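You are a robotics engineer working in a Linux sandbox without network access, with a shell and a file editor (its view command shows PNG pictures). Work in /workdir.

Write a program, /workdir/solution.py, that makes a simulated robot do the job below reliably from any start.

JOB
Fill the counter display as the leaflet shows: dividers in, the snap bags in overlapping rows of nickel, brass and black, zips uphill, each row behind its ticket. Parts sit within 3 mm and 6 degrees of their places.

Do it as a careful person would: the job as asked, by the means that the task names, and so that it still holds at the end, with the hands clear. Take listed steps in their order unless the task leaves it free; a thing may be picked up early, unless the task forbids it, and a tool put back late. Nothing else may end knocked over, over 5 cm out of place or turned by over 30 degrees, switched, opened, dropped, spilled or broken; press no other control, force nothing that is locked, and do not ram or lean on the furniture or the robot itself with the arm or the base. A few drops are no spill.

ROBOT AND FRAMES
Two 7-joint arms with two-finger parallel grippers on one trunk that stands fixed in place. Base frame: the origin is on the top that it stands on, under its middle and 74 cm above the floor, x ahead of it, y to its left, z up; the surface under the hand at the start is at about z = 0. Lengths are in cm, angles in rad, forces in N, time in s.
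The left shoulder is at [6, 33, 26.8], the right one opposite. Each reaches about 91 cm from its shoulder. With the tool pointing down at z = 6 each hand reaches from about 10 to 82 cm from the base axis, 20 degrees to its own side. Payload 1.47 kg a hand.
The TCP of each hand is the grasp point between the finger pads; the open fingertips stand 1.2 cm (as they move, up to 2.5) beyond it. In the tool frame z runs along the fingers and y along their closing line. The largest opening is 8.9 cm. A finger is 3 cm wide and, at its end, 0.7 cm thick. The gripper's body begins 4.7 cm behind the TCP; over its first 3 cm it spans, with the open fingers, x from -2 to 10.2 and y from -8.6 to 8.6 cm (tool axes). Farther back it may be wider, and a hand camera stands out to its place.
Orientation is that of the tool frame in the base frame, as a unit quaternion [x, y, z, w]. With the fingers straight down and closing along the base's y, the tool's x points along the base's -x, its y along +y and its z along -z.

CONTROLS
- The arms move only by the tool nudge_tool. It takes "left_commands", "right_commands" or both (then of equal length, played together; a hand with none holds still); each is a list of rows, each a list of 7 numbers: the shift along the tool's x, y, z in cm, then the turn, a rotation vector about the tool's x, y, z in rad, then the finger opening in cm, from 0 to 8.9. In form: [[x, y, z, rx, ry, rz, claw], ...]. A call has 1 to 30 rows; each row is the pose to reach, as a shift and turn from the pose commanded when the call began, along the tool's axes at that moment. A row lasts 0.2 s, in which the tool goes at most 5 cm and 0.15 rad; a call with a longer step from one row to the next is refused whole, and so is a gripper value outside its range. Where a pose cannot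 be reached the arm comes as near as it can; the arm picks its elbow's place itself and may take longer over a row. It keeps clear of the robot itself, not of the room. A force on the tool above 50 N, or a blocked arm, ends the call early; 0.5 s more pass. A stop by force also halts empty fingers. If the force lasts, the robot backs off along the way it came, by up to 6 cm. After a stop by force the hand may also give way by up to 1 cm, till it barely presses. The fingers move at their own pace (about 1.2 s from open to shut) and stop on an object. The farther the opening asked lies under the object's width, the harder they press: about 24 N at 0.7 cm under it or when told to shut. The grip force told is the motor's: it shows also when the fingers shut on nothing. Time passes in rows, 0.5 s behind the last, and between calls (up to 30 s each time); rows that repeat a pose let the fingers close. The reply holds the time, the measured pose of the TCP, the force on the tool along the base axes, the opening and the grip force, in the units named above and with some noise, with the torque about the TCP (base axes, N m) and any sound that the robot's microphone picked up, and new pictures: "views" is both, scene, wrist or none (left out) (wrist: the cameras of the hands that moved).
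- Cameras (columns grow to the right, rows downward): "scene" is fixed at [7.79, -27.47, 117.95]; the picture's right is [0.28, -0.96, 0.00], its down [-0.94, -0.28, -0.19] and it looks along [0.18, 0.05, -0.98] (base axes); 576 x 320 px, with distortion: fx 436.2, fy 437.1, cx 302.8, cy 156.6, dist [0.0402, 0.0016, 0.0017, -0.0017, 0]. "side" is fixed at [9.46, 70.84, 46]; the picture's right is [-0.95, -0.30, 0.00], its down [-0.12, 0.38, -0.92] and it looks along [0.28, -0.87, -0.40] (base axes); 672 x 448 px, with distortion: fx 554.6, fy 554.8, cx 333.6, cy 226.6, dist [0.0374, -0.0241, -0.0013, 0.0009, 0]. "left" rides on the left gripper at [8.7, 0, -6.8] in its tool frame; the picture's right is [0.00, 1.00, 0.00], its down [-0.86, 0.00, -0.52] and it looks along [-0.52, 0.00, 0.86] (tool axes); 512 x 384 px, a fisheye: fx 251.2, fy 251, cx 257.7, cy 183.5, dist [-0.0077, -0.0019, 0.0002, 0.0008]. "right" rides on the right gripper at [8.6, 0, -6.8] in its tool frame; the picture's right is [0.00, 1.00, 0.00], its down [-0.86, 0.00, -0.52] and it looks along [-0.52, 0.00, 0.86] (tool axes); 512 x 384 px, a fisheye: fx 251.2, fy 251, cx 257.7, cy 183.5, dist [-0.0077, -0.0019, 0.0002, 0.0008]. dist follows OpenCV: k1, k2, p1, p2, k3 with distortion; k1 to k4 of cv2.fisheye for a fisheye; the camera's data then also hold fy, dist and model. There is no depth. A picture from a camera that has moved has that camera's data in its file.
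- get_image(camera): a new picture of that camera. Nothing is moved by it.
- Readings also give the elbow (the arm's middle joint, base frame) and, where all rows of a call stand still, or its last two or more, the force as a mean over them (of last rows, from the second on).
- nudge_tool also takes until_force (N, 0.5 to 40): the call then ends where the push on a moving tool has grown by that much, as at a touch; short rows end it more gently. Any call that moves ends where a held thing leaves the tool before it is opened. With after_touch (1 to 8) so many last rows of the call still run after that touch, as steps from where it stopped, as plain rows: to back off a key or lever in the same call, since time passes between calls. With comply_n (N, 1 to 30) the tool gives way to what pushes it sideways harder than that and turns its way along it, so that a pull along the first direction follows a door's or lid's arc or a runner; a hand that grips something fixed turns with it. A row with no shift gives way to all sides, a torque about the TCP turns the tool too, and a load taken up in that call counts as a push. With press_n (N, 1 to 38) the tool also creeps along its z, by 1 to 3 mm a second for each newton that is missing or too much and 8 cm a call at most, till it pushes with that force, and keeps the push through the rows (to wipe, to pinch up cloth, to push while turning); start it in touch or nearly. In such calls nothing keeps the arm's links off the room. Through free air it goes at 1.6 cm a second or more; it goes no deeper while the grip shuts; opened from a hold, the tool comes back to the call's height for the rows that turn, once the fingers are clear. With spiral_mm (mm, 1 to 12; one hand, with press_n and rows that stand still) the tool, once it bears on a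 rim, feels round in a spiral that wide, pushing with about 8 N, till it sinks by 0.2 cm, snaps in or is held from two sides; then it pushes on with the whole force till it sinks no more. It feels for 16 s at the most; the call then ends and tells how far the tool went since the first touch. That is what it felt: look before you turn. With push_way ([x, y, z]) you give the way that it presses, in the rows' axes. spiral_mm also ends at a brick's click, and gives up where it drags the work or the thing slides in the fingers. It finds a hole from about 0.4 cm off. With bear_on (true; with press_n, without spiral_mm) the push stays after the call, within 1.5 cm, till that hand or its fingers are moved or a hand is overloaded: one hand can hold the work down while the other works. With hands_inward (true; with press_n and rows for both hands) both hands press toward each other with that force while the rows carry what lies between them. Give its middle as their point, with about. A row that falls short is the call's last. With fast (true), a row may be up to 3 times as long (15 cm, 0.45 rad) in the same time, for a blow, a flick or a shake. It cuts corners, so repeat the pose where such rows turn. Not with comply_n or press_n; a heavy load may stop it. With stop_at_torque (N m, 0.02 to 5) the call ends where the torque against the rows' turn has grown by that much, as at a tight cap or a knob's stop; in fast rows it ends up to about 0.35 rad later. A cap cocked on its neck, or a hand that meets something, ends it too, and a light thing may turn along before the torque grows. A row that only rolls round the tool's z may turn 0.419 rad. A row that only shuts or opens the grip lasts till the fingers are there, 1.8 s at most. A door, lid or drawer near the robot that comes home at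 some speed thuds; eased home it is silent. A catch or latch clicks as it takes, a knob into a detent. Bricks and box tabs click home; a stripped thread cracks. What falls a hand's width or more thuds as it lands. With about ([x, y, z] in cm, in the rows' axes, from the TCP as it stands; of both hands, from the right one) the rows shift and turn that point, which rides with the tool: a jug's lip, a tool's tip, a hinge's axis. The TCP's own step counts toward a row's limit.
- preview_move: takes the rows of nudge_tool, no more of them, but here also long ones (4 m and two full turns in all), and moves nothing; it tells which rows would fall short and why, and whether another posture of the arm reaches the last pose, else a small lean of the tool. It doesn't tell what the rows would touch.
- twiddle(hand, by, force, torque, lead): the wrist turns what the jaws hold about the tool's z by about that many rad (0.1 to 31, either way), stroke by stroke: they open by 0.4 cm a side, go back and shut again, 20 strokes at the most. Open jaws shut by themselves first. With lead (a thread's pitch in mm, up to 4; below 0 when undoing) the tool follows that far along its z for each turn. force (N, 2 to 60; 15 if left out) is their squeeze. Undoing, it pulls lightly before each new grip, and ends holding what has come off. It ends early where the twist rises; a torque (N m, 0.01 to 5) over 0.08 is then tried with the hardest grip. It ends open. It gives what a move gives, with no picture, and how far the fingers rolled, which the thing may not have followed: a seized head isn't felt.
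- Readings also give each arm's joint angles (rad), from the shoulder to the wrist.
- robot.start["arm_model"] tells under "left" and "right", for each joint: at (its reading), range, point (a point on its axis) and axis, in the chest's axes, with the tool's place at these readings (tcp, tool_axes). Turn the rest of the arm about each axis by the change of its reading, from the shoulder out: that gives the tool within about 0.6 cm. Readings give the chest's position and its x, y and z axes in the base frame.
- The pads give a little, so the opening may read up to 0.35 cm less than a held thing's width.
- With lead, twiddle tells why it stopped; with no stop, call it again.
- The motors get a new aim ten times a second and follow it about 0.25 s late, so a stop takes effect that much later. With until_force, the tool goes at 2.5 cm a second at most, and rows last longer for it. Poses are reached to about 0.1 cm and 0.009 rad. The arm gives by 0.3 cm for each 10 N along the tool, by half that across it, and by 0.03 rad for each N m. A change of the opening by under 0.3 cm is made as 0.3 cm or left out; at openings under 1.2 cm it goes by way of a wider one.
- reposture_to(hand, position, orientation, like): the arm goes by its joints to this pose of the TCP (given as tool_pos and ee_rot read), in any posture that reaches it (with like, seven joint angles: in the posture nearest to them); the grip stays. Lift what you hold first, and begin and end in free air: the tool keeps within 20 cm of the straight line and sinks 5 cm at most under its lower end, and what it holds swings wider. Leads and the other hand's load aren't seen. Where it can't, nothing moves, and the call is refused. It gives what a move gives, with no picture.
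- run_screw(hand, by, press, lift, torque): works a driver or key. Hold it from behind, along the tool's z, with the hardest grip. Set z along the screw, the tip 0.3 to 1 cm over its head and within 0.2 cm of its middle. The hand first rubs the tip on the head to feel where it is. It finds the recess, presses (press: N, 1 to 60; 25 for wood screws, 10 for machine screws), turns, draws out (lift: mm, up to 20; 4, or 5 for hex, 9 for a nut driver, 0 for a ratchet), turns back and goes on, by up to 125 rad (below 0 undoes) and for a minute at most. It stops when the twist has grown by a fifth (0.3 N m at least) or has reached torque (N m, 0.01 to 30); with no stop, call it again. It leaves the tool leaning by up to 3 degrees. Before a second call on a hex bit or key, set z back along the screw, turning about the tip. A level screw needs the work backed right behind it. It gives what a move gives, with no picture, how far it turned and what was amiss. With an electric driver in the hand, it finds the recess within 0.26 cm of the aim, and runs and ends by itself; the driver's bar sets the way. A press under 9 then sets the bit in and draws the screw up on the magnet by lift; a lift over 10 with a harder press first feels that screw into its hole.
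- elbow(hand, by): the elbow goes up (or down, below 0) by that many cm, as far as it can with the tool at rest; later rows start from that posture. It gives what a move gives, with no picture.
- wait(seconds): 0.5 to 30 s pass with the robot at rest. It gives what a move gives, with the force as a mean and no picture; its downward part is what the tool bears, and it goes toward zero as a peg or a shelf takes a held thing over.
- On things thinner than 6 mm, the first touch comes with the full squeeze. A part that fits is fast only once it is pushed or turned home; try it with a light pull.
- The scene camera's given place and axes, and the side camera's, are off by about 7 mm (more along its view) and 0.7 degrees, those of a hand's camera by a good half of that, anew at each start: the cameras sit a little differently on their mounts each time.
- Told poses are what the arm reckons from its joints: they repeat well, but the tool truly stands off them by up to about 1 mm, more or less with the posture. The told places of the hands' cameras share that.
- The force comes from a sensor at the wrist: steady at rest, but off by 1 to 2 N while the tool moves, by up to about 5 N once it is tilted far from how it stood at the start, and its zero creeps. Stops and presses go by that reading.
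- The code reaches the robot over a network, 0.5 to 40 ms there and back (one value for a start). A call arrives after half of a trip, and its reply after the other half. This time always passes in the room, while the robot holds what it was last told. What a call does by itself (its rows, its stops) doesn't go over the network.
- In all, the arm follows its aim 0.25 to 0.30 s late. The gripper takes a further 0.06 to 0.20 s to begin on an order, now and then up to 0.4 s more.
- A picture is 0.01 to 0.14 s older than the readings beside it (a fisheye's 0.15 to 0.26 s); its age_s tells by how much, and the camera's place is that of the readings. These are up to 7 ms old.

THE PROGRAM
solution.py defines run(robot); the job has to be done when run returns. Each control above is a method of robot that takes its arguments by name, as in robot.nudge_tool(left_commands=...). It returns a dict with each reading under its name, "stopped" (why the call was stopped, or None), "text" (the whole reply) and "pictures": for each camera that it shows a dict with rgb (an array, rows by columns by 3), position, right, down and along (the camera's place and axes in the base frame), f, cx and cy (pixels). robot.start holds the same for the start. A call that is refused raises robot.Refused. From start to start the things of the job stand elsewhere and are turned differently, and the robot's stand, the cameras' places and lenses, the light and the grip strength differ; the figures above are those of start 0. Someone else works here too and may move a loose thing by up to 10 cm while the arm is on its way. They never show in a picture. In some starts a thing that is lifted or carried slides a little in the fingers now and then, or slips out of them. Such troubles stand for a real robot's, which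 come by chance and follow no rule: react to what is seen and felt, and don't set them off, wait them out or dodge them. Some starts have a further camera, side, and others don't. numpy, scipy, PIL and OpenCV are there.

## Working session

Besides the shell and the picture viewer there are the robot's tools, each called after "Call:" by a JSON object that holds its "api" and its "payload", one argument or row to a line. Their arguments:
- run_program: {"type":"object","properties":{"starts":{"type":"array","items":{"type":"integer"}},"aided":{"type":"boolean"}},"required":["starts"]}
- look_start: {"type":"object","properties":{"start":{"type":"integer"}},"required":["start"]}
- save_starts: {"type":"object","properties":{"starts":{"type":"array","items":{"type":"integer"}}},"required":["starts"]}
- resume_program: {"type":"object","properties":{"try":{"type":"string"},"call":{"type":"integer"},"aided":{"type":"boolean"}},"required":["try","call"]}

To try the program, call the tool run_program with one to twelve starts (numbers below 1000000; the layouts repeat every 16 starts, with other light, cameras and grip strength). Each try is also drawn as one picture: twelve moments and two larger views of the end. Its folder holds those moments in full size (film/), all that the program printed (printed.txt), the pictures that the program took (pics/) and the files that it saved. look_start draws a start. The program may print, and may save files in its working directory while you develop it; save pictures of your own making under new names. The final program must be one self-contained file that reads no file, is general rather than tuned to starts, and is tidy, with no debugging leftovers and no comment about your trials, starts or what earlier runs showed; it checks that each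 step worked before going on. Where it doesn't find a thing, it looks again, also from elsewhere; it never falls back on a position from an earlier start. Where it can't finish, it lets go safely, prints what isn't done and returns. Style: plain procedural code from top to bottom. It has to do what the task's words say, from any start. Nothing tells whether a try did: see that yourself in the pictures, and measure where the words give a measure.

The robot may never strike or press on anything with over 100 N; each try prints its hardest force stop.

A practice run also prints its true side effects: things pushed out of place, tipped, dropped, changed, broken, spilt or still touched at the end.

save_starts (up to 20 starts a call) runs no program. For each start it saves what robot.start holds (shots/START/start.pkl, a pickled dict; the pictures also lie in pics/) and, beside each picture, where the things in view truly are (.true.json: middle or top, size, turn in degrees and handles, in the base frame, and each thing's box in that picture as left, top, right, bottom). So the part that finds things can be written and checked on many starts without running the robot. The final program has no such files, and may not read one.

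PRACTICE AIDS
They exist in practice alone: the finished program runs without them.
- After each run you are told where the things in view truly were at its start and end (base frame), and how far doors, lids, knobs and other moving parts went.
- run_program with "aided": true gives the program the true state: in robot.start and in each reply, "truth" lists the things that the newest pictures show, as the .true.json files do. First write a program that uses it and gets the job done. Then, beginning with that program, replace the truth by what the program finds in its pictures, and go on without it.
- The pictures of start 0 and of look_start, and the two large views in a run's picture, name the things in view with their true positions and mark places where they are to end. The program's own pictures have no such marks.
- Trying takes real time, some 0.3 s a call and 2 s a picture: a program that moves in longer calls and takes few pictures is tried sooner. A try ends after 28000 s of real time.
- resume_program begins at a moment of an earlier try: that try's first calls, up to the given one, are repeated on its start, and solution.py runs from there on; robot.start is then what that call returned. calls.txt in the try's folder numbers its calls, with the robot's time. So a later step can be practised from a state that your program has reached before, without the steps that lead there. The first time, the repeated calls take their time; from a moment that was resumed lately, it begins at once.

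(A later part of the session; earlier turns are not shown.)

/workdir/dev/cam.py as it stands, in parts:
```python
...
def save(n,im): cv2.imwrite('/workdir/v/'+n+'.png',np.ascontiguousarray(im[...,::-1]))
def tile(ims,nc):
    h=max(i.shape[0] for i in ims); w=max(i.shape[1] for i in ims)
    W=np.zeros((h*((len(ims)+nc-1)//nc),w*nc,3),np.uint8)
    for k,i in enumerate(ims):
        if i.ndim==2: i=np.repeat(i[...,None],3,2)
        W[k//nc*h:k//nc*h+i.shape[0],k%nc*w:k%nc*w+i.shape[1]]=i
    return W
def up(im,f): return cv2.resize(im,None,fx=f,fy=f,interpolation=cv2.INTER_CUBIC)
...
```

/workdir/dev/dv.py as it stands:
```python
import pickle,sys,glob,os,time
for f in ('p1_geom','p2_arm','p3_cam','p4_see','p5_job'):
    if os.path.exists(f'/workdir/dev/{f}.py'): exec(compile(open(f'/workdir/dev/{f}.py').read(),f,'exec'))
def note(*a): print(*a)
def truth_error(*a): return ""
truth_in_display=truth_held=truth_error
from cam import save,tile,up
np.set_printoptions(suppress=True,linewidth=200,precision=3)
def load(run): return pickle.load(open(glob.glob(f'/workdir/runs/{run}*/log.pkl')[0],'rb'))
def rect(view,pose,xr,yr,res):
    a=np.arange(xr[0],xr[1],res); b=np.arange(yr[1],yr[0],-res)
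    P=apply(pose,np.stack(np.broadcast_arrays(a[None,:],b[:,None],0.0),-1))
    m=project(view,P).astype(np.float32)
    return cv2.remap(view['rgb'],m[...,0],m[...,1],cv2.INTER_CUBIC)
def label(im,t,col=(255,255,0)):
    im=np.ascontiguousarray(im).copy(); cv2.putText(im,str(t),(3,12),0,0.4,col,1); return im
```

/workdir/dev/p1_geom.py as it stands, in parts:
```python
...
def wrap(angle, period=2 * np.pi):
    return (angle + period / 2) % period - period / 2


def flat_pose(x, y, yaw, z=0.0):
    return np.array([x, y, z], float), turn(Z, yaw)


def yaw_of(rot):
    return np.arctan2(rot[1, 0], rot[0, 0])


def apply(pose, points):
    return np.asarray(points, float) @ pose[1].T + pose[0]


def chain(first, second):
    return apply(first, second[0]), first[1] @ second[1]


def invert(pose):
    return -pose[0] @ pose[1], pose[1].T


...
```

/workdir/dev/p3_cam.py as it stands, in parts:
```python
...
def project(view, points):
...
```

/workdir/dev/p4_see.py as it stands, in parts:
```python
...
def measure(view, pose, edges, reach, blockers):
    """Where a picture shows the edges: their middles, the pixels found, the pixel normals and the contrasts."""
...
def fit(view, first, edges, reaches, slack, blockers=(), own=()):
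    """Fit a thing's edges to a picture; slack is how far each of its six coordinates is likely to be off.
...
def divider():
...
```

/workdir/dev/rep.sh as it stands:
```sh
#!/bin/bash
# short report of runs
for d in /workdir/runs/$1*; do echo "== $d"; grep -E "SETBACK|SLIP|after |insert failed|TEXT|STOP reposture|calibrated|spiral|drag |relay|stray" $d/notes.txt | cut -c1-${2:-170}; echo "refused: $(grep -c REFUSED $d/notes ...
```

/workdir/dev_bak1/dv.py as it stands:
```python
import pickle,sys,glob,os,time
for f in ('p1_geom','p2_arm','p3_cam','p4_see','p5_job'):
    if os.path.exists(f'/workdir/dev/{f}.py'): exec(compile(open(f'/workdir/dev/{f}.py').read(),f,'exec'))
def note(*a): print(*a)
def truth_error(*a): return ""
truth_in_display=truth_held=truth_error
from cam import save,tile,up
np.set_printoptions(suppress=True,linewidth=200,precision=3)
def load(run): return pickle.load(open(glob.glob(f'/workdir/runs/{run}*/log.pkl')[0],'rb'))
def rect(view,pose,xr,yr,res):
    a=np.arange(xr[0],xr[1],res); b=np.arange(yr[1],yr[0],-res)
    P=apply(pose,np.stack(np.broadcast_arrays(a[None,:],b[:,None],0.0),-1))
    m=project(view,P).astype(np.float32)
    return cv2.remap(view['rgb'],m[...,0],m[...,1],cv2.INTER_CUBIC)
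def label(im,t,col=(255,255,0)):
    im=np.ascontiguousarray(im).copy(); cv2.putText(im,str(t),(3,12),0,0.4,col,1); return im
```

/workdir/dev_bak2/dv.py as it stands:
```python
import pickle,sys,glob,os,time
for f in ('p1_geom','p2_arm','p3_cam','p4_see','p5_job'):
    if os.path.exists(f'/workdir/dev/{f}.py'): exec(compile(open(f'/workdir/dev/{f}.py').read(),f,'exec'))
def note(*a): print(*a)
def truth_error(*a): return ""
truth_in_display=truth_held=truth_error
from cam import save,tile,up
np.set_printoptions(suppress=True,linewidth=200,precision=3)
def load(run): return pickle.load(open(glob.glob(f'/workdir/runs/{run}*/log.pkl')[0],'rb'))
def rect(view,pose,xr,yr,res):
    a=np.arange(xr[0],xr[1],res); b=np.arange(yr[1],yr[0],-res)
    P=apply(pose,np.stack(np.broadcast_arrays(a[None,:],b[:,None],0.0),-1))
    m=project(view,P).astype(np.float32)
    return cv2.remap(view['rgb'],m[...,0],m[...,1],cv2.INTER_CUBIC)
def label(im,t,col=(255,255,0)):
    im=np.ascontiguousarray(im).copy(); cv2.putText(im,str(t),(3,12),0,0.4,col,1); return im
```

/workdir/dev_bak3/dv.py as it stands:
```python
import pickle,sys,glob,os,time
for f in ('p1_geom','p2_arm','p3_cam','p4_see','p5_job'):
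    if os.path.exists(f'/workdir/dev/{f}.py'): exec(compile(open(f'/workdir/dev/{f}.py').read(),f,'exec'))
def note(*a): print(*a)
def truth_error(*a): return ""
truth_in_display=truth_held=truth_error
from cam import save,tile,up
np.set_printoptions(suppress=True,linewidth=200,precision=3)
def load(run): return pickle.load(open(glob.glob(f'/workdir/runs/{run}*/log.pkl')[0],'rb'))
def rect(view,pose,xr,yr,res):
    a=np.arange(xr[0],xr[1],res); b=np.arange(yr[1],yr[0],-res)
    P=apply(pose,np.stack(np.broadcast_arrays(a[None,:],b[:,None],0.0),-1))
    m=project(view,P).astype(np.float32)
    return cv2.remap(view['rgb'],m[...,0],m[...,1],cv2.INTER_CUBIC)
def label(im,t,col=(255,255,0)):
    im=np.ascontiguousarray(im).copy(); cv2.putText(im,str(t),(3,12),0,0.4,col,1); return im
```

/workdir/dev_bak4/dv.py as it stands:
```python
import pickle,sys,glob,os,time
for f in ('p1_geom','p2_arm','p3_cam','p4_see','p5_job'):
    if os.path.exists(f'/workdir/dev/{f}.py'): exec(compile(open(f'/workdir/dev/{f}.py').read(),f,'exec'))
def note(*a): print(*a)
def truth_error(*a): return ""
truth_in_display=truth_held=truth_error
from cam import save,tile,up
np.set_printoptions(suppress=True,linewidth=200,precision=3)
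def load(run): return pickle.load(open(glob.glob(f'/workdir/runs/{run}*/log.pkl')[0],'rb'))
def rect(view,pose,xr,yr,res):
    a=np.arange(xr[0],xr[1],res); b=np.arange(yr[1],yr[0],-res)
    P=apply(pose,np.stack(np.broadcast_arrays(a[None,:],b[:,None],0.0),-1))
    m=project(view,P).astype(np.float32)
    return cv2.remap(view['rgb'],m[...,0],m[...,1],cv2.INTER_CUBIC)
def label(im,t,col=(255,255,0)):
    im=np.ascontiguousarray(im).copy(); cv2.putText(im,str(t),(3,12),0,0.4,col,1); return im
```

Call:
{"api": "run_program", "payload": {
  "starts": [51,41,45,36,42,43],
  "aided": true
}}

```text
start 51: the program ran to its end; ended at 392 s after 326 calls; force stops 0; side effects: none; picture: runs/027_start51/film.png
truly, at the start (base frame, cm): counter display middle [27.7, 55.5, 2.3], turned -99.0 degrees; nickel snap bag middle [19.0, 75.0, 0.9], turned -78.0 degrees; nickel snap bag middle [33.1, 82.4, 0.9], turned -85.0 degrees; nickel snap bag middle [5.1, 20.9, 0.9], turned 91.0 degrees; brass snap bag middle [11.8, 93.4, 0.9], turned -132.0 degrees; brass snap bag middle [34.1, 74.3, 0.9], turned -97.0 degrees; brass snap bag middle [19.8, 35.7, 0.9], turned -95.0 degrees; black snap bag middle [15.1, 83.0, 0.9], turned -94.0 degrees; black snap bag middle [41.9, 91.4, 0.9], turned 102.0 degrees; black snap bag middle [18.0, 26.2, 0.9], turned -106.0 degrees; row divider middle [35.4, 25.5, 2.7], turned 7.0 degrees; row divider middle [39.0, 26.0, 2.7], turned 7.0 degrees; nickel ticket middle [28.5, 19.2, 2.2], turned -90.0 degrees; brass ticket middle [28.5, 34.8, 2.2], turned -90.0 degrees; black ticket middle [28.5, 27.0, 2.2], turned -90.0 degrees; black snap cap middle [33.2, 2.4, 0.9], turned -90.0 degrees
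truly, at the end (base frame, cm): counter display middle [27.7, 55.5, 2.3], turned -99.0 degrees; nickel snap bag middle [19.0, 75.0, 0.9], turned -78.0 degrees; nickel snap bag middle [33.1, 82.4, 0.9], turned -85.0 degrees; nickel snap bag middle [35.4, 62.6, 3.2], turned -99.0 degrees; brass snap bag middle [11.8, 93.4, 0.9], turned -132.0 degrees; brass snap bag middle [34.1, 74.3, 0.9], turned -97.0 degrees; brass snap bag middle [34.2, 54.6, 3.2], turned -99.0 degrees; black snap bag middle [15.1, 83.0, 0.9], turned -94.0 degrees; black snap bag middle [41.9, 91.4, 0.9], turned 102.0 degrees; black snap bag middle [18.0, 26.2, 0.9], turned -106.0 degrees; row divider middle [27.9, 51.3, 2.9], turned 81.0 degrees; row divider middle [29.2, 59.4, 2.9], turned 81.0 degrees; nickel ticket middle [28.5, 19.2, 2.2], turned -90.0 degrees; brass ticket middle [28.5, 34.8, 2.2], turned -90.0 degrees; black ticket middle [28.5, 27.0, 2.2], turned -90.0 degrees; ticket rest middle [28.5, 27.0, 0.8], turned -90.0 degrees
Not finished: no black bag can be found and reached
real 638 s, 44 pictures, 4 done

start 41: the program ran to its end; ended at 641 s after 476 calls; force stops 0; side effects: none; picture: runs/027_start41/film.png
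truly, at the start (base frame, cm): counter display middle [33.8, -19.4, 2.3], turned -88.0 degrees; nickel snap bag middle [11.8, -4.8, 0.9], turned -49.0 degrees; nickel snap bag middle [49.4, 8.8, 0.9], turned -73.0 degrees; nickel snap bag middle [20.6, -57.8, 0.9], turned -113.0 degrees; brass snap bag middle [15.1, 17.6, 0.9], turned -49.0 degrees; brass snap bag middle [35.6, 4.7, 0.9], turned -67.0 degrees; brass snap bag middle [23.1, -39.5, 0.9], turned -99.0 degrees; black snap bag middle [19.9, 5.5, 0.9], turned -103.0 degrees; black snap bag middle [43.0, 18.4, 0.9], turned -89.0 degrees; black snap bag middle [17.5, -48.1, 0.9], turned -101.0 degrees; row divider middle [40.9, -45.8, 2.7], turned 4.0 degrees; row divider middle [44.5, -45.5, 2.7], turned 4.0 degrees; nickel ticket middle [34.0, -55.1, 2.2], turned -86.0 degrees; brass ticket middle [33.1, -39.6, 2.2], turned -86.0 degrees; black ticket middle [33.5, -47.3, 2.2], turned -86.0 degrees; counter display leaflet middle [60.5, -28.1, 13.3], turned -87.0 degrees
truly, at the end (base frame, cm): counter display middle [33.8, -19.4, 2.3], turned -88.0 degrees; nickel snap bag middle [40.0, -10.9, 3.2], turned -88.0 degrees; nickel snap bag middle [34.2, -11.1, 3.2], turned -88.0 degrees; nickel snap bag middle [28.4, -11.3, 3.2], turned -88.0 degrees; brass snap bag middle [28.7, -19.6, 3.2], turned -88.0 degrees; brass snap bag middle [34.5, -19.3, 3.2], turned -88.0 degrees; brass snap bag middle [40.3, -19.2, 3.2], turned -88.0 degrees; black snap bag middle [29.1, -27.8, 3.2], turned -88.0 degrees; black snap bag middle [34.9, -27.6, 3.2], turned -88.0 degrees; black snap bag middle [40.7, -27.4, 3.2], turned -88.0 degrees; row divider middle [34.8, -23.4, 2.9], turned 92.0 degrees; row divider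 middle [34.5, -15.3, 2.9], turned 92.0 degrees; nickel ticket middle [23.0, -11.6, 2.4], turned -88.0 degrees; brass ticket middle [23.3, -19.8, 2.4], turned -88.0 degrees; black ticket middle [23.6, -28.0, 2.4], turned -88.0 degrees; white snap cap middle [27.8, -72.6, 0.9], turned -90.0 degrees
real 965 s, 75 pictures, 14 done

start 45: the program ran to its end; ended at 478 s after 375 calls; force stops 0; side effects: none; picture: runs/027_start45/film.png
truly, at the start (base frame, cm): counter display middle [26.7, -21.3, 2.3], turned -95.0 degrees; nickel snap bag middle [22.8, -1.0, 0.9], turned -108.0 degrees; nickel snap bag middle [44.9, 9.7, 0.9], turned -84.0 degrees; nickel snap bag middle [13.3, -57.6, 0.9], turned -110.0 degrees; brass snap bag middle [23.8, 17.5, 0.9], turned -121.0 degrees; brass snap bag middle [34.4, 2.2, 0.9], turned 173.0 degrees; brass snap bag middle [20.5, -39.5, 0.9], turned -82.0 degrees; black snap bag middle [11.0, 5.5, 0.9], turned -76.0 degrees; black snap bag middle [40.2, 17.8, 0.9], turned -90.0 degrees; black snap bag middle [20.2, -47.6, 0.9], turned -86.0 degrees; row divider middle [40.7, -49.1, 2.7], turned -5.0 degrees; row divider middle [44.3, -49.4, 2.7], turned -5.0 degrees; nickel ticket middle [33.5, -55.8, 2.2], turned -90.0 degrees; brass ticket middle [33.5, -40.2, 2.2], turned -90.0 degrees; black ticket middle [33.5, -48.0, 2.2], turned -90.0 degrees; counter display leaflet middle [62.9, -26.7, 13.3], turned -97.0 degrees
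truly, at the end (base frame, cm): counter display middle [26.7, -21.3, 2.3], turned -95.0 degrees; nickel snap bag middle [33.9, -13.6, 3.2], turned -95.0 degrees; nickel snap bag middle [22.3, -12.7, 3.2], turned -95.0 degrees; nickel snap bag middle [28.1, -13.2, 3.2], turned -95.0 degrees; brass snap bag middle [27.4, -21.3, 3.2], turned -95.0 degrees; brass snap bag middle [33.2, -21.8, 3.2], turned -95.0 degrees; brass snap bag middle [11.9, -37.3, 0.9], turned -82.0 degrees; black snap bag middle [26.8, -29.6, 3.2], turned -95.0 degrees; black snap bag middle [40.2, 17.8, 0.9], turned -90.0 degrees; black snap bag middle [32.6, -30.0, 3.2], turned -94.0 degrees; row divider middle [27.2, -25.5, 2.9], turned 85.0 degrees; row divider middle [27.9, -17.3, 2.9], turned 85.0 degrees; nickel ticket middle [33.5, -55.8, 2.2], turned -90.0 degrees; brass ticket middle [33.5, -40.2, 2.2], turned -90.0 degrees; black ticket middle [33.5, -48.0, 2.2], turned -90.0 degrees; cloth fence middle [14.5, 83.0, 0.5], turned -90.0 degrees
Not finished: no brass bag can be found and reached
real 760 s, 76 pictures, 9 done

start 36: the program ran to its end; ended at 599 s after 456 calls; force stops 0; side effects: none; picture: runs/027_start36/film.png
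truly, at the start (base frame, cm): counter display middle [27.5, -19.5, 2.3], turned 180.0 degrees; nickel snap bag middle [20.0, -1.9, 0.9], turned -87.0 degrees; nickel snap bag middle [37.9, 9.6, 0.9], turned -96.0 degrees; nickel snap bag middle [20.9, -57.5, 0.9], turned -82.0 degrees; brass snap bag middle [20.7, 20.1, 0.9], turned -74.0 degrees; brass snap bag middle [37.8, -2.3, 0.9], turned -75.0 degrees; brass snap bag middle [21.0, -37.5, 0.9], turned -63.0 degrees; black snap bag middle [13.1, 6.0, 0.9], turned -97.0 degrees; black snap bag middle [44.6, 19.2, 0.9], turned -77.0 degrees; black snap bag middle [17.5, -46.4, 0.9], turned -91.0 degrees; row divider middle [41.0, -46.3, 2.7], turned 11.0 degrees; row divider middle [44.6, -45.7, 2.7], turned 11.0 degrees; nickel ticket middle [32.6, -54.9, 2.2], turned -91.0 degrees; brass ticket middle [32.8, -39.3, 2.2], turned -91.0 degrees; black ticket middle [32.7, -47.1, 2.2], turned -91.0 degrees; counter display leaflet middle [61.8, -17.5, 13.3], turned -85.0 degrees
truly, at the end (base frame, cm): counter display middle [27.5, -19.5, 2.3], turned 180.0 degrees; nickel snap bag middle [35.8, -26.0, 3.2], turned 180.0 degrees; nickel snap bag middle [35.8, -14.5, 3.2], turned 180.0 degrees; nickel snap bag middle [35.8, -20.3, 3.2], turned 180.0 degrees; brass snap bag middle [27.5, -14.4, 3.2], turned 180.0 degrees; brass snap bag middle [27.4, -26.0, 3.2], turned 180.0 degrees; brass snap bag middle [27.5, -20.2, 3.2], turned 180.0 degrees; black snap bag middle [19.3, -14.3, 3.2], turned 180.0 degrees; black snap bag middle [19.3, -20.2, 3.2], turned 180.0 degrees; black snap bag middle [19.3, -26.0, 3.2], turned 180.0 degrees; row divider middle [23.4, -20.3, 2.9], turned 180.0 degrees; row divider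 middle [31.6, -20.3, 2.9], turned 0.0 degrees; nickel ticket middle [35.7, -9.0, 2.4], turned 179.0 degrees; brass ticket middle [27.6, -8.9, 2.4], turned 180.0 degrees; black ticket middle [19.4, -8.9, 2.4], turned 180.0 degrees; white snap cap middle [27.8, -72.6, 0.9], turned -90.0 degrees
real 898 s, 74 pictures, 14 done

start 42: the program ran to its end; ended at 273 s after 197 calls; force stops 0; side effects: none; picture: runs/027_start42/film.png
truly, at the start (base frame, cm): counter display middle [26.9, -20.4, 2.3], turned -96.0 degrees; nickel snap bag middle [22.5, -2.1, 0.9], turned 91.0 degrees; nickel snap bag middle [37.2, 8.6, 0.9], turned -94.0 degrees; nickel snap bag middle [21.1, -57.6, 0.9], turned -81.0 degrees; brass snap bag middle [22.9, 19.7, 0.9], turned -74.0 degrees; brass snap bag middle [33.7, -1.9, 0.9], turned -89.0 degrees; brass snap bag middle [19.4, -39.9, 0.9], turned -73.0 degrees; black snap bag middle [14.2, 7.4, 0.9], turned 121.0 degrees; black snap bag middle [48.8, 14.6, 0.9], turned -83.0 degrees; black snap bag middle [20.4, -50.1, 0.9], turned 89.0 degrees; row divider middle [41.3, -48.4, 2.7], turned -7.0 degrees; row divider middle [44.8, -48.8, 2.7], turned -7.0 degrees; nickel ticket middle [32.8, -55.4, 2.2], turned -94.0 degrees; brass ticket middle [33.9, -39.9, 2.2], turned -94.0 degrees; black ticket middle [33.4, -47.7, 2.2], turned -94.0 degrees; ticket rest middle [33.4, -47.7, 0.8], turned -94.0 degrees
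truly, at the end (base frame, cm): counter display middle [26.9, -20.4, 2.3], turned -96.0 degrees; nickel snap bag middle [22.5, -2.1, 0.9], turned 91.0 degrees; nickel snap bag middle [37.2, 8.6, 0.9], turned -94.0 degrees; nickel snap bag middle [21.1, -57.6, 0.9], turned -81.0 degrees; brass snap bag middle [22.9, 19.7, 0.9], turned -74.0 degrees; brass snap bag middle [33.7, -1.9, 0.9], turned -89.0 degrees; brass snap bag middle [19.4, -39.9, 0.9], turned -73.0 degrees; black snap bag middle [14.2, 7.4, 0.9], turned 121.0 degrees; black snap bag middle [48.8, 14.6, 0.9], turned -83.0 degrees; black snap bag middle [20.4, -50.1, 0.9], turned 89.0 degrees; row divider middle [28.2, -16.4, 2.9], turned 84.0 degrees; row divider middle [45.2, -48.8, 2.7], turned -5.0 degrees; nickel ticket middle [32.8, -55.4, 2.2], turned -94.0 degrees; brass ticket middle [33.9, -39.9, 2.2], turned -94.0 degrees; black ticket middle [33.4, -47.7, 2.2], turned -94.0 degrees; divider rest middle [43.3, -48.6, 0.8], turned -95.0 degrees
Not finished: no divider can be found and reached
real 480 s, 33 pictures, 1 done

start 43: the program ran to its end; ended at 789 s after 632 calls; force stops 0; side effects: none; picture: runs/027_start43/film.png
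truly, at the start (base frame, cm): counter display middle [27.3, -20.2, 2.3], turned -84.0 degrees; nickel snap bag middle [13.3, -1.1, 0.9], turned -80.0 degrees; nickel snap bag middle [37.7, 7.2, 0.9], turned -93.0 degrees; nickel snap bag middle [16.1, -58.6, 0.9], turned -84.0 degrees; brass snap bag middle [18.3, 18.3, 0.9], turned 33.0 degrees; brass snap bag middle [30.3, -0.9, 0.9], turned -78.0 degrees; brass snap bag middle [23.8, -39.4, 0.9], turned -100.0 degrees; black snap bag middle [22.5, 7.1, 0.9], turned -90.0 degrees; black snap bag middle [42.9, 18.4, 0.9], turned -57.0 degrees; black snap bag middle [13.6, -48.2, 0.9], turned -70.0 degrees; row divider middle [47.1, -49.2, 2.7], turned -7.0 degrees; row divider middle [50.7, -49.7, 2.7], turned -7.0 degrees; nickel ticket middle [38.5, -55.6, 2.2], turned -77.0 degrees; brass ticket middle [35.0, -40.4, 2.2], turned -77.0 degrees; black ticket middle [36.8, -48.0, 2.2], turned -77.0 degrees; counter display leaflet middle [61.2, -15.0, 13.3], turned -87.0 degrees
truly, at the end (base frame, cm): counter display middle [27.3, -20.2, 2.3], turned -84.0 degrees; nickel snap bag middle [27.3, -12.0, 3.2], turned -84.0 degrees; nickel snap bag middle [21.5, -12.5, 3.2], turned -84.0 degrees; nickel snap bag middle [33.0, -11.3, 3.2], turned -84.0 degrees; brass snap bag middle [22.3, -20.6, 3.2], turned -84.0 degrees; brass snap bag middle [28.1, -20.1, 3.2], turned -84.0 degrees; brass snap bag middle [33.8, -19.5, 3.2], turned -84.0 degrees; black snap bag middle [23.1, -28.8, 3.2], turned -84.0 degrees; black snap bag middle [28.9, -28.2, 3.2], turned -84.0 degrees; black snap bag middle [34.7, -27.7, 3.2], turned -84.0 degrees; row divider middle [28.6, -24.2, 2.9], turned 95.0 degrees; row divider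 middle [27.8, -16.0, 2.9], turned 95.0 degrees; nickel ticket middle [16.1, -13.0, 2.4], turned -85.0 degrees; brass ticket middle [16.9, -21.2, 2.4], turned -84.0 degrees; black ticket middle [17.7, -29.4, 2.4], turned -85.0 degrees; cloth fence middle [14.5, 83.0, 0.5], turned -90.0 degrees
real 1133 s, 95 pictures, 14 done
```

```bash
cd /workdir; dev/rep.sh 027 150
```

```text
== /workdir/runs/027_start36
[6|36] calibrated right 4 [-0.35  0.33  0.14  0.00  0.01  0.00] [ 27.45 -19.45   0.00] 179.40395696305913
[46|383] STOP reposture_to stopped (right hand): the held thing left the tool; the commanded pose is now the measured one
[46|383] TEXT heard: thud
[46|384] SETBACK the brass bag slipped out of the fingers
[46|384] SLIP brass bag tool [23.69 14.74 13.62] lifts 10
[46|384]    after scene [('brass snap bag', [22.5, 17.3, 0.9], -81.0, 1), ('brass snap bag', [27.5, -26.0, 3.2], 180.0, 22), ('brass snap bag', [27.5,
[46|384]    after right [('brass snap bag', [22.5, 17.3, 0.9], -81.0, 1), ('brass snap bag', [27.5, -26.0, 3.2], 180.0, 22), ('brass snap bag', [27.5,
[60|481]   spiral [-0.07 -0.22 -1.10] 4.599999999999966
[66|528]   spiral [ 0.05 -0.08 -1.08] 3.699999999999932
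[72|577]   spiral [-0.02 -0.22 -1.12] 6.100000000000023
refused: 9
== /workdir/runs/027_start41
[6|37] calibrated right 4 [ 0.31 -0.12 -0.37 -0.00  0.01  0.00] [ 33.79 -19.38   0.00] -87.62132662935271
[17|127]   drag [-0.00 -6.50  0.00] [ 0.00  0.00 -0.80] [-0.1, 0.1, -0.2]
[19|172]   drag [ 2.49 -6.01  0.00] [-0.05 -0.01 -0.16] [-0.1, 1.3, 4.5]
[61|534]   spiral [ 0.06 -0.02 -1.04] 3.800000000000068
refused: 16
== /workdir/runs/027_start42
[6|38] calibrated right 3 [ 0.05  0.62  0.51  0.00  0.00 -0.00] [ 27.00 -20.30   0.00] -96.13846433784829
[14|94] SETBACK the divider doesn't sit straight in the fingers
[17|123] SETBACK the divider doesn't sit straight in the fingers
[20|152] SETBACK the divider doesn't sit straight in the fingers
[23|181] SETBACK the divider doesn't sit straight in the fingers
[26|209] SETBACK the divider doesn't sit straight in the fingers
[29|236] SETBACK the divider doesn't sit straight in the fingers
[32|263] SETBACK the divider doesn't sit straight in the fingers
refused: 0
== /workdir/runs/027_start43
[6|37] calibrated right 4 [-0.26  0.46  0.09  0.01  0.00  0.00] [ 27.35 -20.14   0.00] -84.2173145283423
[10|59] SETBACK the divider doesn't sit straight in the fingers
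[14|90] SETBACK the divider doesn't sit straight in the fingers
[18|121] SETBACK the divider doesn't sit straight in the fingers
[22|152] SETBACK the divider doesn't sit straight in the fingers
[58|455] SETBACK the fingers missed the nickel bag
[64|515] SETBACK the right hand can't get there
[65|525] SETBACK the right hand can't get there
[68|548]   relay to [29.44 -1.00 -0.00]
[69|574]   drag [6.01 2.49 0.00] [-0.00  0.00 -0.17] [-0.3, -1.2, 4.1]
[76|646] TEXT right hand out of reach, approached as far as the arm can: row 4 (row 4: the arm would meet the robot's body; short by 0.4 cm and 0.0 ra
[81|680]   spiral [-0.03 -0.01 -1.01] 3.199999999999932
[87|725]   spiral [ 0.17 -0.09 -1.08] 4.7000000000000455
refused: 35
== /workdir/runs/027_start45
[6|35] calibrated right 4 [-0.22 -0.41  0.10  0.00  0.00  0.00] [ 26.69 -21.29   0.00] -94.54325735261865
[34|276] SETBACK the fingers missed the brass bag
refused: 8
== /workdir/runs/027_start51
[6|32] calibrated left 4 [ 0.06  0.31  0.10 -0.00 -0.01 -0.00] [27.68 55.53  0.00] -99.35478205306325
[17|134]   drag [-4.60 -4.60  0.00] [ 0.01 -0.04 -0.16] [0.8, 1.0, 6.1]
[19|162] SETBACK the left hand can't get there
[24|238] SETBACK the left hand can't get there
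[29|301] SETBACK the left hand can't get there
[32|326] SETBACK the right hand's camera can't make out the display
[35|352] SETBACK the right hand's camera can't make out the display
[37|371] SETBACK the right hand's camera can't make out the display
[39|378] SETBACK the right hand's camera can't make out the display
[41|385] SETBACK the right hand's camera can't make out the display
[43|392] SETBACK the right hand's camera can't make out the display
refused: 43
```

```bash
cd /workdir; grep -v REFUSED runs/027_start42/notes.txt | cut -c1-170 | sed -n '1,75p'
```

```text
[2|18] leaflet 0.96 [ 65.00 -22.36   0.00] -96.00000000000001
[6|38] calibrated right 3 [ 0.05  0.62  0.51  0.00  0.00 -0.00] [ 27.00 -20.30   0.00] -96.13846433784829
[6|38] guesses divider ['0.95 (41,-49)', '0.92 (45,-49)', '0.73 (41,-64)', '0.50 (44,-67)', '0.46 (40,-56)']
[7|42]   plate 1.00 24 [ 41.39 -48.49   0.09] err [-0.08 -0.10] 0.5
[7|42] divider at [ 41.39 -48.49   0.00] plan ('right', array([ 0.00,  0.00, -1.00]), array([-0.41, -0.13,  0.00,  2.49,  0.00,  0.78,  1.27]))
[8|47]   plate 1.00 24 [ 41.32 -48.51   0.04] err [-0.11 -0.04] 0.5
[8|52]   gripped 0.29 25.6 [-0.5, 0.3, 0.2]
[9|58]   held 1.00 20 [ 0.00 -0.02  0.00] [0.00 0.01 0.18] 0.29 TRUE [0.12 0.11 0.01] tilt 0
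[9|58]   display 1.00 [ 26.98 -20.32   0.05] -96.09
[10|60]   held 1.00 20 [ 0.00 -0.02 -0.00] [0.00 0.00 0.19] 0.32 TRUE [0.18 0.09 0.01] tilt 0
[10|60]   display 1.00 [ 26.98 -20.33   0.07] -96.09
[10|66]   lower short 0.08 [-0.1, -0.2, 0.3]
[10|72]   lower short 0.85 [0.0, 0.3, 0.5]
[10|72]   lower short 0.85 [0.1, 0.0, 0.6]
[10|72]   stands high by 0.05
[11|75]   display 1.00 [ 27.02 -20.34   0.03] -96.07
[11|75]   misfit 1.00 [-0.07 -0.01  0.01] [-0.24 -0.04  0.01] TRUE [-4.12  0.87  2.90] yaw -180 tilt 0
[11|75] guesses divider ['0.92 (45,-49)', '0.73 (41,-64)', '0.51 (44,-67)', '0.45 (47,-67)', '0.45 (37,-62)']
[12|79]   plate 1.00 15 [ 44.95 -48.99   0.00] err [-0.17 -0.18] 0.4
[12|79] divider at [ 44.95 -48.99   0.00] plan ('right', array([ 0.20,  0.00, -0.98]), array([-0.48,  0.03,  0.00,  2.30,  0.24,  0.90,  1.05]))
[13|84]   plate 1.00 19 [ 44.93 -48.82   0.00] err [-0.00 -0.13] 0.5
[13|90]   gripped 0.29 24.7 [-0.2, -0.2, -0.4]
[14|94]   held 0.67 12 [-0.00  0.01  0.00] [-0.00  0.01  0.29] 0.29 TRUE [-0.06  0.06 -0.01] tilt 0
[14|94] SETBACK the divider doesn't sit straight in the fingers
[14|102]   lower short -0.00 [0.1, -0.1, -0.6]
[15|108]   plate 1.00 14 [ 45.01 -48.97   0.00] err [-0.16 -0.13] 0.5
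[15|108] divider at [ 45.01 -48.97   0.00] plan ('right', array([ 0.20,  0.00, -0.98]), array([-0.48,  0.03,  0.00,  2.30,  0.24,  0.90,  1.04]))
[16|112]   plate 1.00 19 [ 44.96 -48.87   0.00] err [-0.06 -0.07] 0.5
[16|118]   gripped 0.29 25.0 [0.1, 0.2, 0.0]
[17|123]   held 0.67 12 [ 0.00 -0.01  0.00] [0.00 0.01 0.14] 0.29 TRUE [ 0.04  0.06 -0.06] tilt 0
[17|123] SETBACK the divider doesn't sit straight in the fingers
[18|137]   plate 0.86 12 [ 45.13 -48.94   0.00] err [-0.13 -0.14] -0.4
[18|137] divider at [ 45.13 -48.94   0.00] plan ('right', array([ 0.20,  0.00, -0.98]), array([-0.48,  0.04,  0.00,  2.29,  0.24,  0.90,  1.05]))
[19|141]   plate 1.00 19 [ 45.13 -48.80   0.00] err [ 0.01 -0.13] -0.1
[19|147]   gripped 0.29 24.6 [-0.2, -0.2, 0.0]
[20|152]   held 0.67 12 [ 0.00 -0.00  0.00] [-0.00  0.02  0.23] 0.29 TRUE [ 0.07 -0.00  0.03] tilt 0
[20|152] SETBACK the divider doesn't sit straight in the fingers
[21|166]   plate 1.00 14 [ 45.20 -48.97   0.00] err [-0.15 -0.22] 0.2
[21|166] divider at [ 45.20 -48.97   0.00] plan ('right', array([ 0.20,  0.00, -0.98]), array([-0.48,  0.04,  0.00,  2.29,  0.24,  0.90,  1.04]))
[22|170]   plate 1.00 18 [ 45.18 -48.92   0.00] err [-0.10 -0.19] 0.1
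[22|176]   gripped 0.29 25.6 [-0.2, 0.2, -0.1]
[23|181]   held 0.67 12 [-0.00 -0.00  0.00] [-0.00  0.01  0.23] 0.29 TRUE [ 0.19  0.10 -0.08] tilt 0
[23|181] SETBACK the divider doesn't sit straight in the fingers
[24|194]   plate 1.00 14 [ 45.23 -48.94   0.00] err [-0.13 -0.15] 0.4
[24|194] divider at [ 45.23 -48.94   0.00] plan ('right', array([ 0.20,  0.00, -0.98]), array([-0.48,  0.04,  0.00,  2.29,  0.24,  0.90,  1.04]))
[25|198]   plate 1.00 19 [ 45.22 -48.80   0.00] err [ 0.01 -0.12] 0.5
[25|204]   gripped 0.29 25.1 [-0.2, 0.2, -0.3]
[26|209]   held 0.67 12 [-0.00  0.00  0.00] [-0.00  0.01  0.25] 0.29 TRUE [0.04 0.09 0.05] tilt 1
[26|209] SETBACK the divider doesn't sit straight in the fingers
[27|221]   plate 1.00 14 [ 45.25 -48.96  -0.00] err [-0.14 -0.17] 0.6
[27|221] divider at [ 45.25 -48.96   0.00] plan ('right', array([ 0.20,  0.00, -0.98]), array([-0.48,  0.04,  0.00,  2.28,  0.24,  0.91,  1.03]))
[28|225]   plate 1.00 18 [ 45.22 -48.87   0.00] err [-0.06 -0.13] 0.6
[28|231]   gripped 0.29 24.9 [-0.1, 0.3, 0.0]
[29|236]   held 0.67 12 [ 0.00 -0.00 -0.00] [0.00 0.00 0.21] 0.29 TRUE [0.08 0.05 0.05] tilt 0
[29|236] SETBACK the divider doesn't sit straight in the fingers
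[30|248]   plate 1.00 14 [ 45.25 -49.00   0.00] err [-0.19 -0.17] -0.2
[30|248] divider at [ 45.25 -49.00   0.00] plan ('right', array([ 0.20,  0.00, -0.98]), array([-0.48,  0.04,  0.00,  2.28,  0.24,  0.91,  1.03]))
[31|252]   plate 1.00 19 [ 45.23 -48.92   0.00] err [-0.11 -0.14] -0.2
[31|258]   gripped 0.29 25.5 [0.1, 0.1, 0.2]
[32|263]   held 0.67 12 [ 0.00 -0.01  0.00] [0.00 0.02 0.18] 0.29 TRUE [0.12 0.10 0.11] tilt 0
[32|263] SETBACK the divider doesn't sit straight in the fingers
```

```bash
cd /workdir; grep -v REFUSED runs/027_start43/notes.txt | cut -c1-170 | grep -E "held|divider at" | head -24; cd dev; cat > t26.py <<'E'
exec(open('dv.py').read())
ims=[]
for run,i,pitch in (('027_start42',14,-0.2),('027_start42',9,0),('027_start43',10,0),('027_start43',14,0)):
    L=load(run); v=L[i]['view']; part=divider()
    t=min([t for t in L[i]['truth'] if t['name']=='row divider'],key=lambda t:np.linalg.norm(t['centre']-v['tool'][0]))
    P=flat_pose(*t['centre'][:2],np.radians(t['yaw']+90),t['centre'][2]-2.7)
    P=min([chain(v['tool'],invert(g)) for _,g in part['grips']],key=lambda p:abs(p[1][2,2]-1)*100+abs(wrap(yaw_of(p[1])-yaw_of(P[1])))*0)
    pose,share,count=fit(v,P,part['held edges'],(9,5,3,2),(0.4,0.1,2.0,0.003,0.003,0.02))
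    mid,pix,nor,con=measure(v,pose,part['held edges'],2,[])
    miss=((project(v,apply(pose,mid))-pix)*nor).sum(1)
    print(run,i,share,count,chain(invert(P),pose)[0]); print(np.c_[mid[:,:2],miss,con][:24].round(2).tolist())
    im=up(v['rgb'],3).copy()
    for p,m,c in zip(project(v,apply(pose,mid)),miss,con): cv2.circle(im,tuple((p*3+1).astype(int)),2,(0,255,0) if abs(m)<1 and c>0.025 else (255,0,0),-1)
    ims.append(im[:800,620:920])
save('a',tile(ims,4))
E
python3 t26.py
```

```text
[7|41] divider at [ 50.75 -49.59   0.00] plan ('right', array([ 0.00,  0.00, -1.00]), array([-0.36,  0.15,  0.00,  2.16,  0.00,  0.83,  1.34]))
[9|57]   held 0.85 23 [-0.04  0.02  0.01] [ 0.00  0.05 -0.04] 0.29 TRUE [-0.04 -0.02  0.00] tilt 1
[10|59]   held 0.70 19 [-0.04  0.02  0.01] [-0.00  0.04 -0.04] 0.29 TRUE [ 0.04 -0.02 -0.02] tilt 0
[11|73] divider at [ 50.89 -49.72   0.00] plan ('right', array([ 0.00,  0.00, -1.00]), array([-0.36,  0.16,  0.00,  2.15,  0.00,  0.83,  1.34]))
[13|88]   held 0.81 22 [0.01 0.02 0.01] [-0.00  0.05 -0.04] 0.29 TRUE [ 0.08 -0.01  0.06] tilt 0
[14|90]   held 0.74 20 [0.01 0.02 0.01] [-0.00  0.05 -0.01] 0.29 TRUE [0.11 0.01 0.05] tilt 0
[15|104] divider at [ 50.88 -49.74   0.00] plan ('right', array([ 0.00,  0.00, -1.00]), array([-0.36,  0.16,  0.00,  2.15,  0.00,  0.83,  1.34]))
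[17|119]   held 0.85 23 [-0.01  0.02  0.01] [ 0.00  0.05 -0.05] 0.29 TRUE [0.03 0.03 0.01] tilt 0
[18|121]   held 0.74 20 [-0.01  0.02  0.01] [-0.00  0.05 -0.04] 0.29 TRUE [ 0.04  0.03 -0.03] tilt 0
[19|135] divider at [ 50.93 -49.85   0.00] plan ('right', array([ 0.00,  0.00, -1.00]), array([-0.36,  0.16,  0.00,  2.15,  0.00,  0.83,  1.33]))
[21|150]   held 0.93 25 [-0.01  0.02  0.01] [ 0.00  0.05 -0.08] 0.29 TRUE [0.04 0.06 0.03] tilt 0
[22|152]   held 0.74 20 [-0.01  0.02  0.01] [-0.00  0.05 -0.03] 0.29 TRUE [ 0.01  0.05 -0.00] tilt 0
[23|167] divider at [ 50.96 -49.83   0.00] plan ('right', array([ 0.00,  0.00, -1.00]), array([-0.36,  0.16,  0.00,  2.15,  0.00,  0.83,  1.34]))
[25|182]   held 0.85 23 [-0.02  0.02  0.01] [ 0.00  0.05 -0.06] 0.29 TRUE [-0.02 -0.02 -0.01] tilt 0
[26|184]   held 0.81 22 [-0.02  0.02  0.01] [ 0.00  0.05 -0.05] 0.29 TRUE [ 0.05  0.06 -0.05] tilt 0
[28|204] divider at [ 47.34 -49.35   0.00] plan ('right', array([ 0.00,  0.00, -1.00]), array([-0.38,  0.06,  0.00,  2.28,  0.00,  0.80,  1.32]))
[30|219]   held 0.96 26 [0.03 0.01 0.01] [ 0.00  0.05 -0.11] 0.29 TRUE [ 0.08 -0.00  0.05] tilt 0
[31|221]   held 0.89 24 [0.03 0.02 0.01] [-0.00  0.05 -0.06] 0.29 TRUE [ 0.12  0.02 -0.03] tilt 0
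[80|674]   held 1.00 4 [ 0.07 -0.01 -0.00] [-0.02 -0.00 -0.08] 0.22 TRUE [0.00 0.01 0.06] tilt 0
[81|676]   held 1.00 3 [ 0.06 -0.01 -0.00] [-0.00  0.00 -0.10] 0.22 TRUE [ 0.02  0.07 -0.01] tilt 0
[81|680] STOP nudge_tool stopped in row 2 (right hand): it sank and bears again, or is held from two sides; the commanded pose is now the measured one
[86|718]   held 1.00 5 [-0.03  0.09 -0.00] [-0.02 -0.00 -1.73] 0.22 TRUE [ 0.00 -0.02  0.05] tilt 0
[87|721]   held 1.00 5 [-0.03  0.09 -0.00] [-0.02 -0.00 -1.62] 0.22 TRUE [-0.05  0.03  0.00] tilt 0
[87|725] STOP nudge_tool stopped in row 2 (right hand): it sank and bears again, or is held from two sides; the commanded pose is now the measured one
027_start42 14 0.6666666666666666 12 [-0.001  0.008  0.063]
[[-3.34, -0.15, 0.32, 0.02], [-4.0, -0.15, 0.15, 0.02], [-4.68, -0.15, 0.82, 0.01], [-5.34, -0.15, 0.08, 0.04], [-6.02, -0.15, -0.04, 0.13], [-6.68, -0.15, -0.02, 0.22], [-7.36, -0.15, 0.02, 0.26], [-8.02, -0.15, 0.04, 0.29], [-8.7, -0.15, -0.06, 0.32], [-3.34, 0.15, 0.99, 0.02], [-4.0, 0.15, 0.19, 0.02], [-4.68, 0.15, 0.45, 0.02], [-5.34, 0.15, 0.29, 0.04], [-6.02, 0.15, -0.06, 0.12], [-6.68, 0.15, -0.03, 0.21], [-7.36, 0.15, -0.1, 0.29], [-8.02, 0.15, -0.06, 0.35], [-8.7, 0.15, 0.08, 0.39]]
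027_start42 9 1.0 20 [ 0.001 -0.017  0.064]
[[-3.34, -0.15, -0.01, 0.17], [-4.0, -0.15, -0.03, 0.29], [-4.68, -0.15, -0.18, 0.38], [-5.34, -0.15, -0.0, 0.42], [-6.02, -0.15, 0.02, 0.44], [-6.68, -0.15, 0.01, 0.4], [-7.36, -0.15, 0.17, 0.41], [-8.02, -0.15, -0.07, 0.34], [-8.7, -0.15, 0.02, 0.32], [-9.36, -0.15, 0.05, 0.27], [-3.34, 0.15, 0.1, 0.17], [-4.0, 0.15, -0.05, 0.27], [-4.68, 0.15, -0.11, 0.35], [-5.34, 0.15, 0.01, 0.42], [-6.02, 0.15, -0.07, 0.44], [-6.68, 0.15, -0.11, 0.47], [-7.36, 0.15, -0.03, 0.47], [-8.02, 0.15, 0.03, 0.42], [-8.7, 0.15, 0.1, 0.36], [-9.36, 0.15, 0.12, 0.26]]
027_start43 10 1.0 25 [ 0.208 -0.046  1.292]
[[-4.0, -0.15, 0.23, 0.27], [-4.68, -0.15, 0.06, 0.35], [-5.34, -0.15, -0.03, 0.48], [-6.02, -0.15, -0.05, 0.43], [-6.68, -0.15, -0.17, 0.35], [-7.36, -0.15, -0.87, 0.42], [-8.02, -0.15, 0.02, 0.45], [-8.7, -0.15, 0.17, 0.43], [-9.36, -0.15, 0.08, 0.3], [-4.0, 0.15, 0.04, 0.13], [-4.68, 0.15, -0.0, 0.35], [-5.34, 0.15, -0.1, 0.45], [-6.02, 0.15, 0.11, 0.52], [-6.68, 0.15, -0.09, 0.48], [-7.36, 0.15, 0.04, 0.49], [-8.02, 0.15, -0.03, 0.44], [-8.7, 0.15, 0.02, 0.38], [-9.36, 0.15, 0.03, 0.4], [-10.0, 0.0, -0.0, 0.3], [-10.0, 0.0, -0.0, 0.3], [-10.0, 0.0, -0.0, 0.3], [-10.0, 0.0, -0.0, 0.3], [-10.0, 0.0, -0.0, 0.3], [-10.0, 0.0, -0.0, 0.3]]
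027_start43 14 1.0 25 [ 0.238 -0.048  1.198]
[[-4.0, -0.15, 0.29, 0.29], [-4.68, -0.15, 0.06, 0.4], [-5.34, -0.15, 0.07, 0.48], [-6.02, -0.15, 0.19, 0.47], [-6.68, -0.15, -0.06, 0.37], [-7.36, -0.15, -0.71, 0.48], [-8.02, -0.15, -0.51, 0.48], [-8.7, -0.15, -0.06, 0.41], [-9.36, -0.15, 0.14, 0.33], [-4.0, 0.15, 0.16, 0.14], [-4.68, 0.15, 0.02, 0.34], [-5.34, 0.15, 0.0, 0.45], [-6.02, 0.15, 0.12, 0.53], [-6.68, 0.15, -0.04, 0.47], [-7.36, 0.15, 0.02, 0.49], [-8.02, 0.15, -0.05, 0.44], [-8.7, 0.15, -0.05, 0.39], [-9.36, 0.15, -0.08, 0.4], [-10.0, 0.0, -0.0, 0.34], [-10.0, 0.0, -0.0, 0.34], [-10.0, 0.0, -0.0, 0.34], [-10.0, 0.0, -0.0, 0.34], [-10.0, 0.0, -0.0, 0.34], [-10.0, 0.0, -0.0, 0.34]]
```

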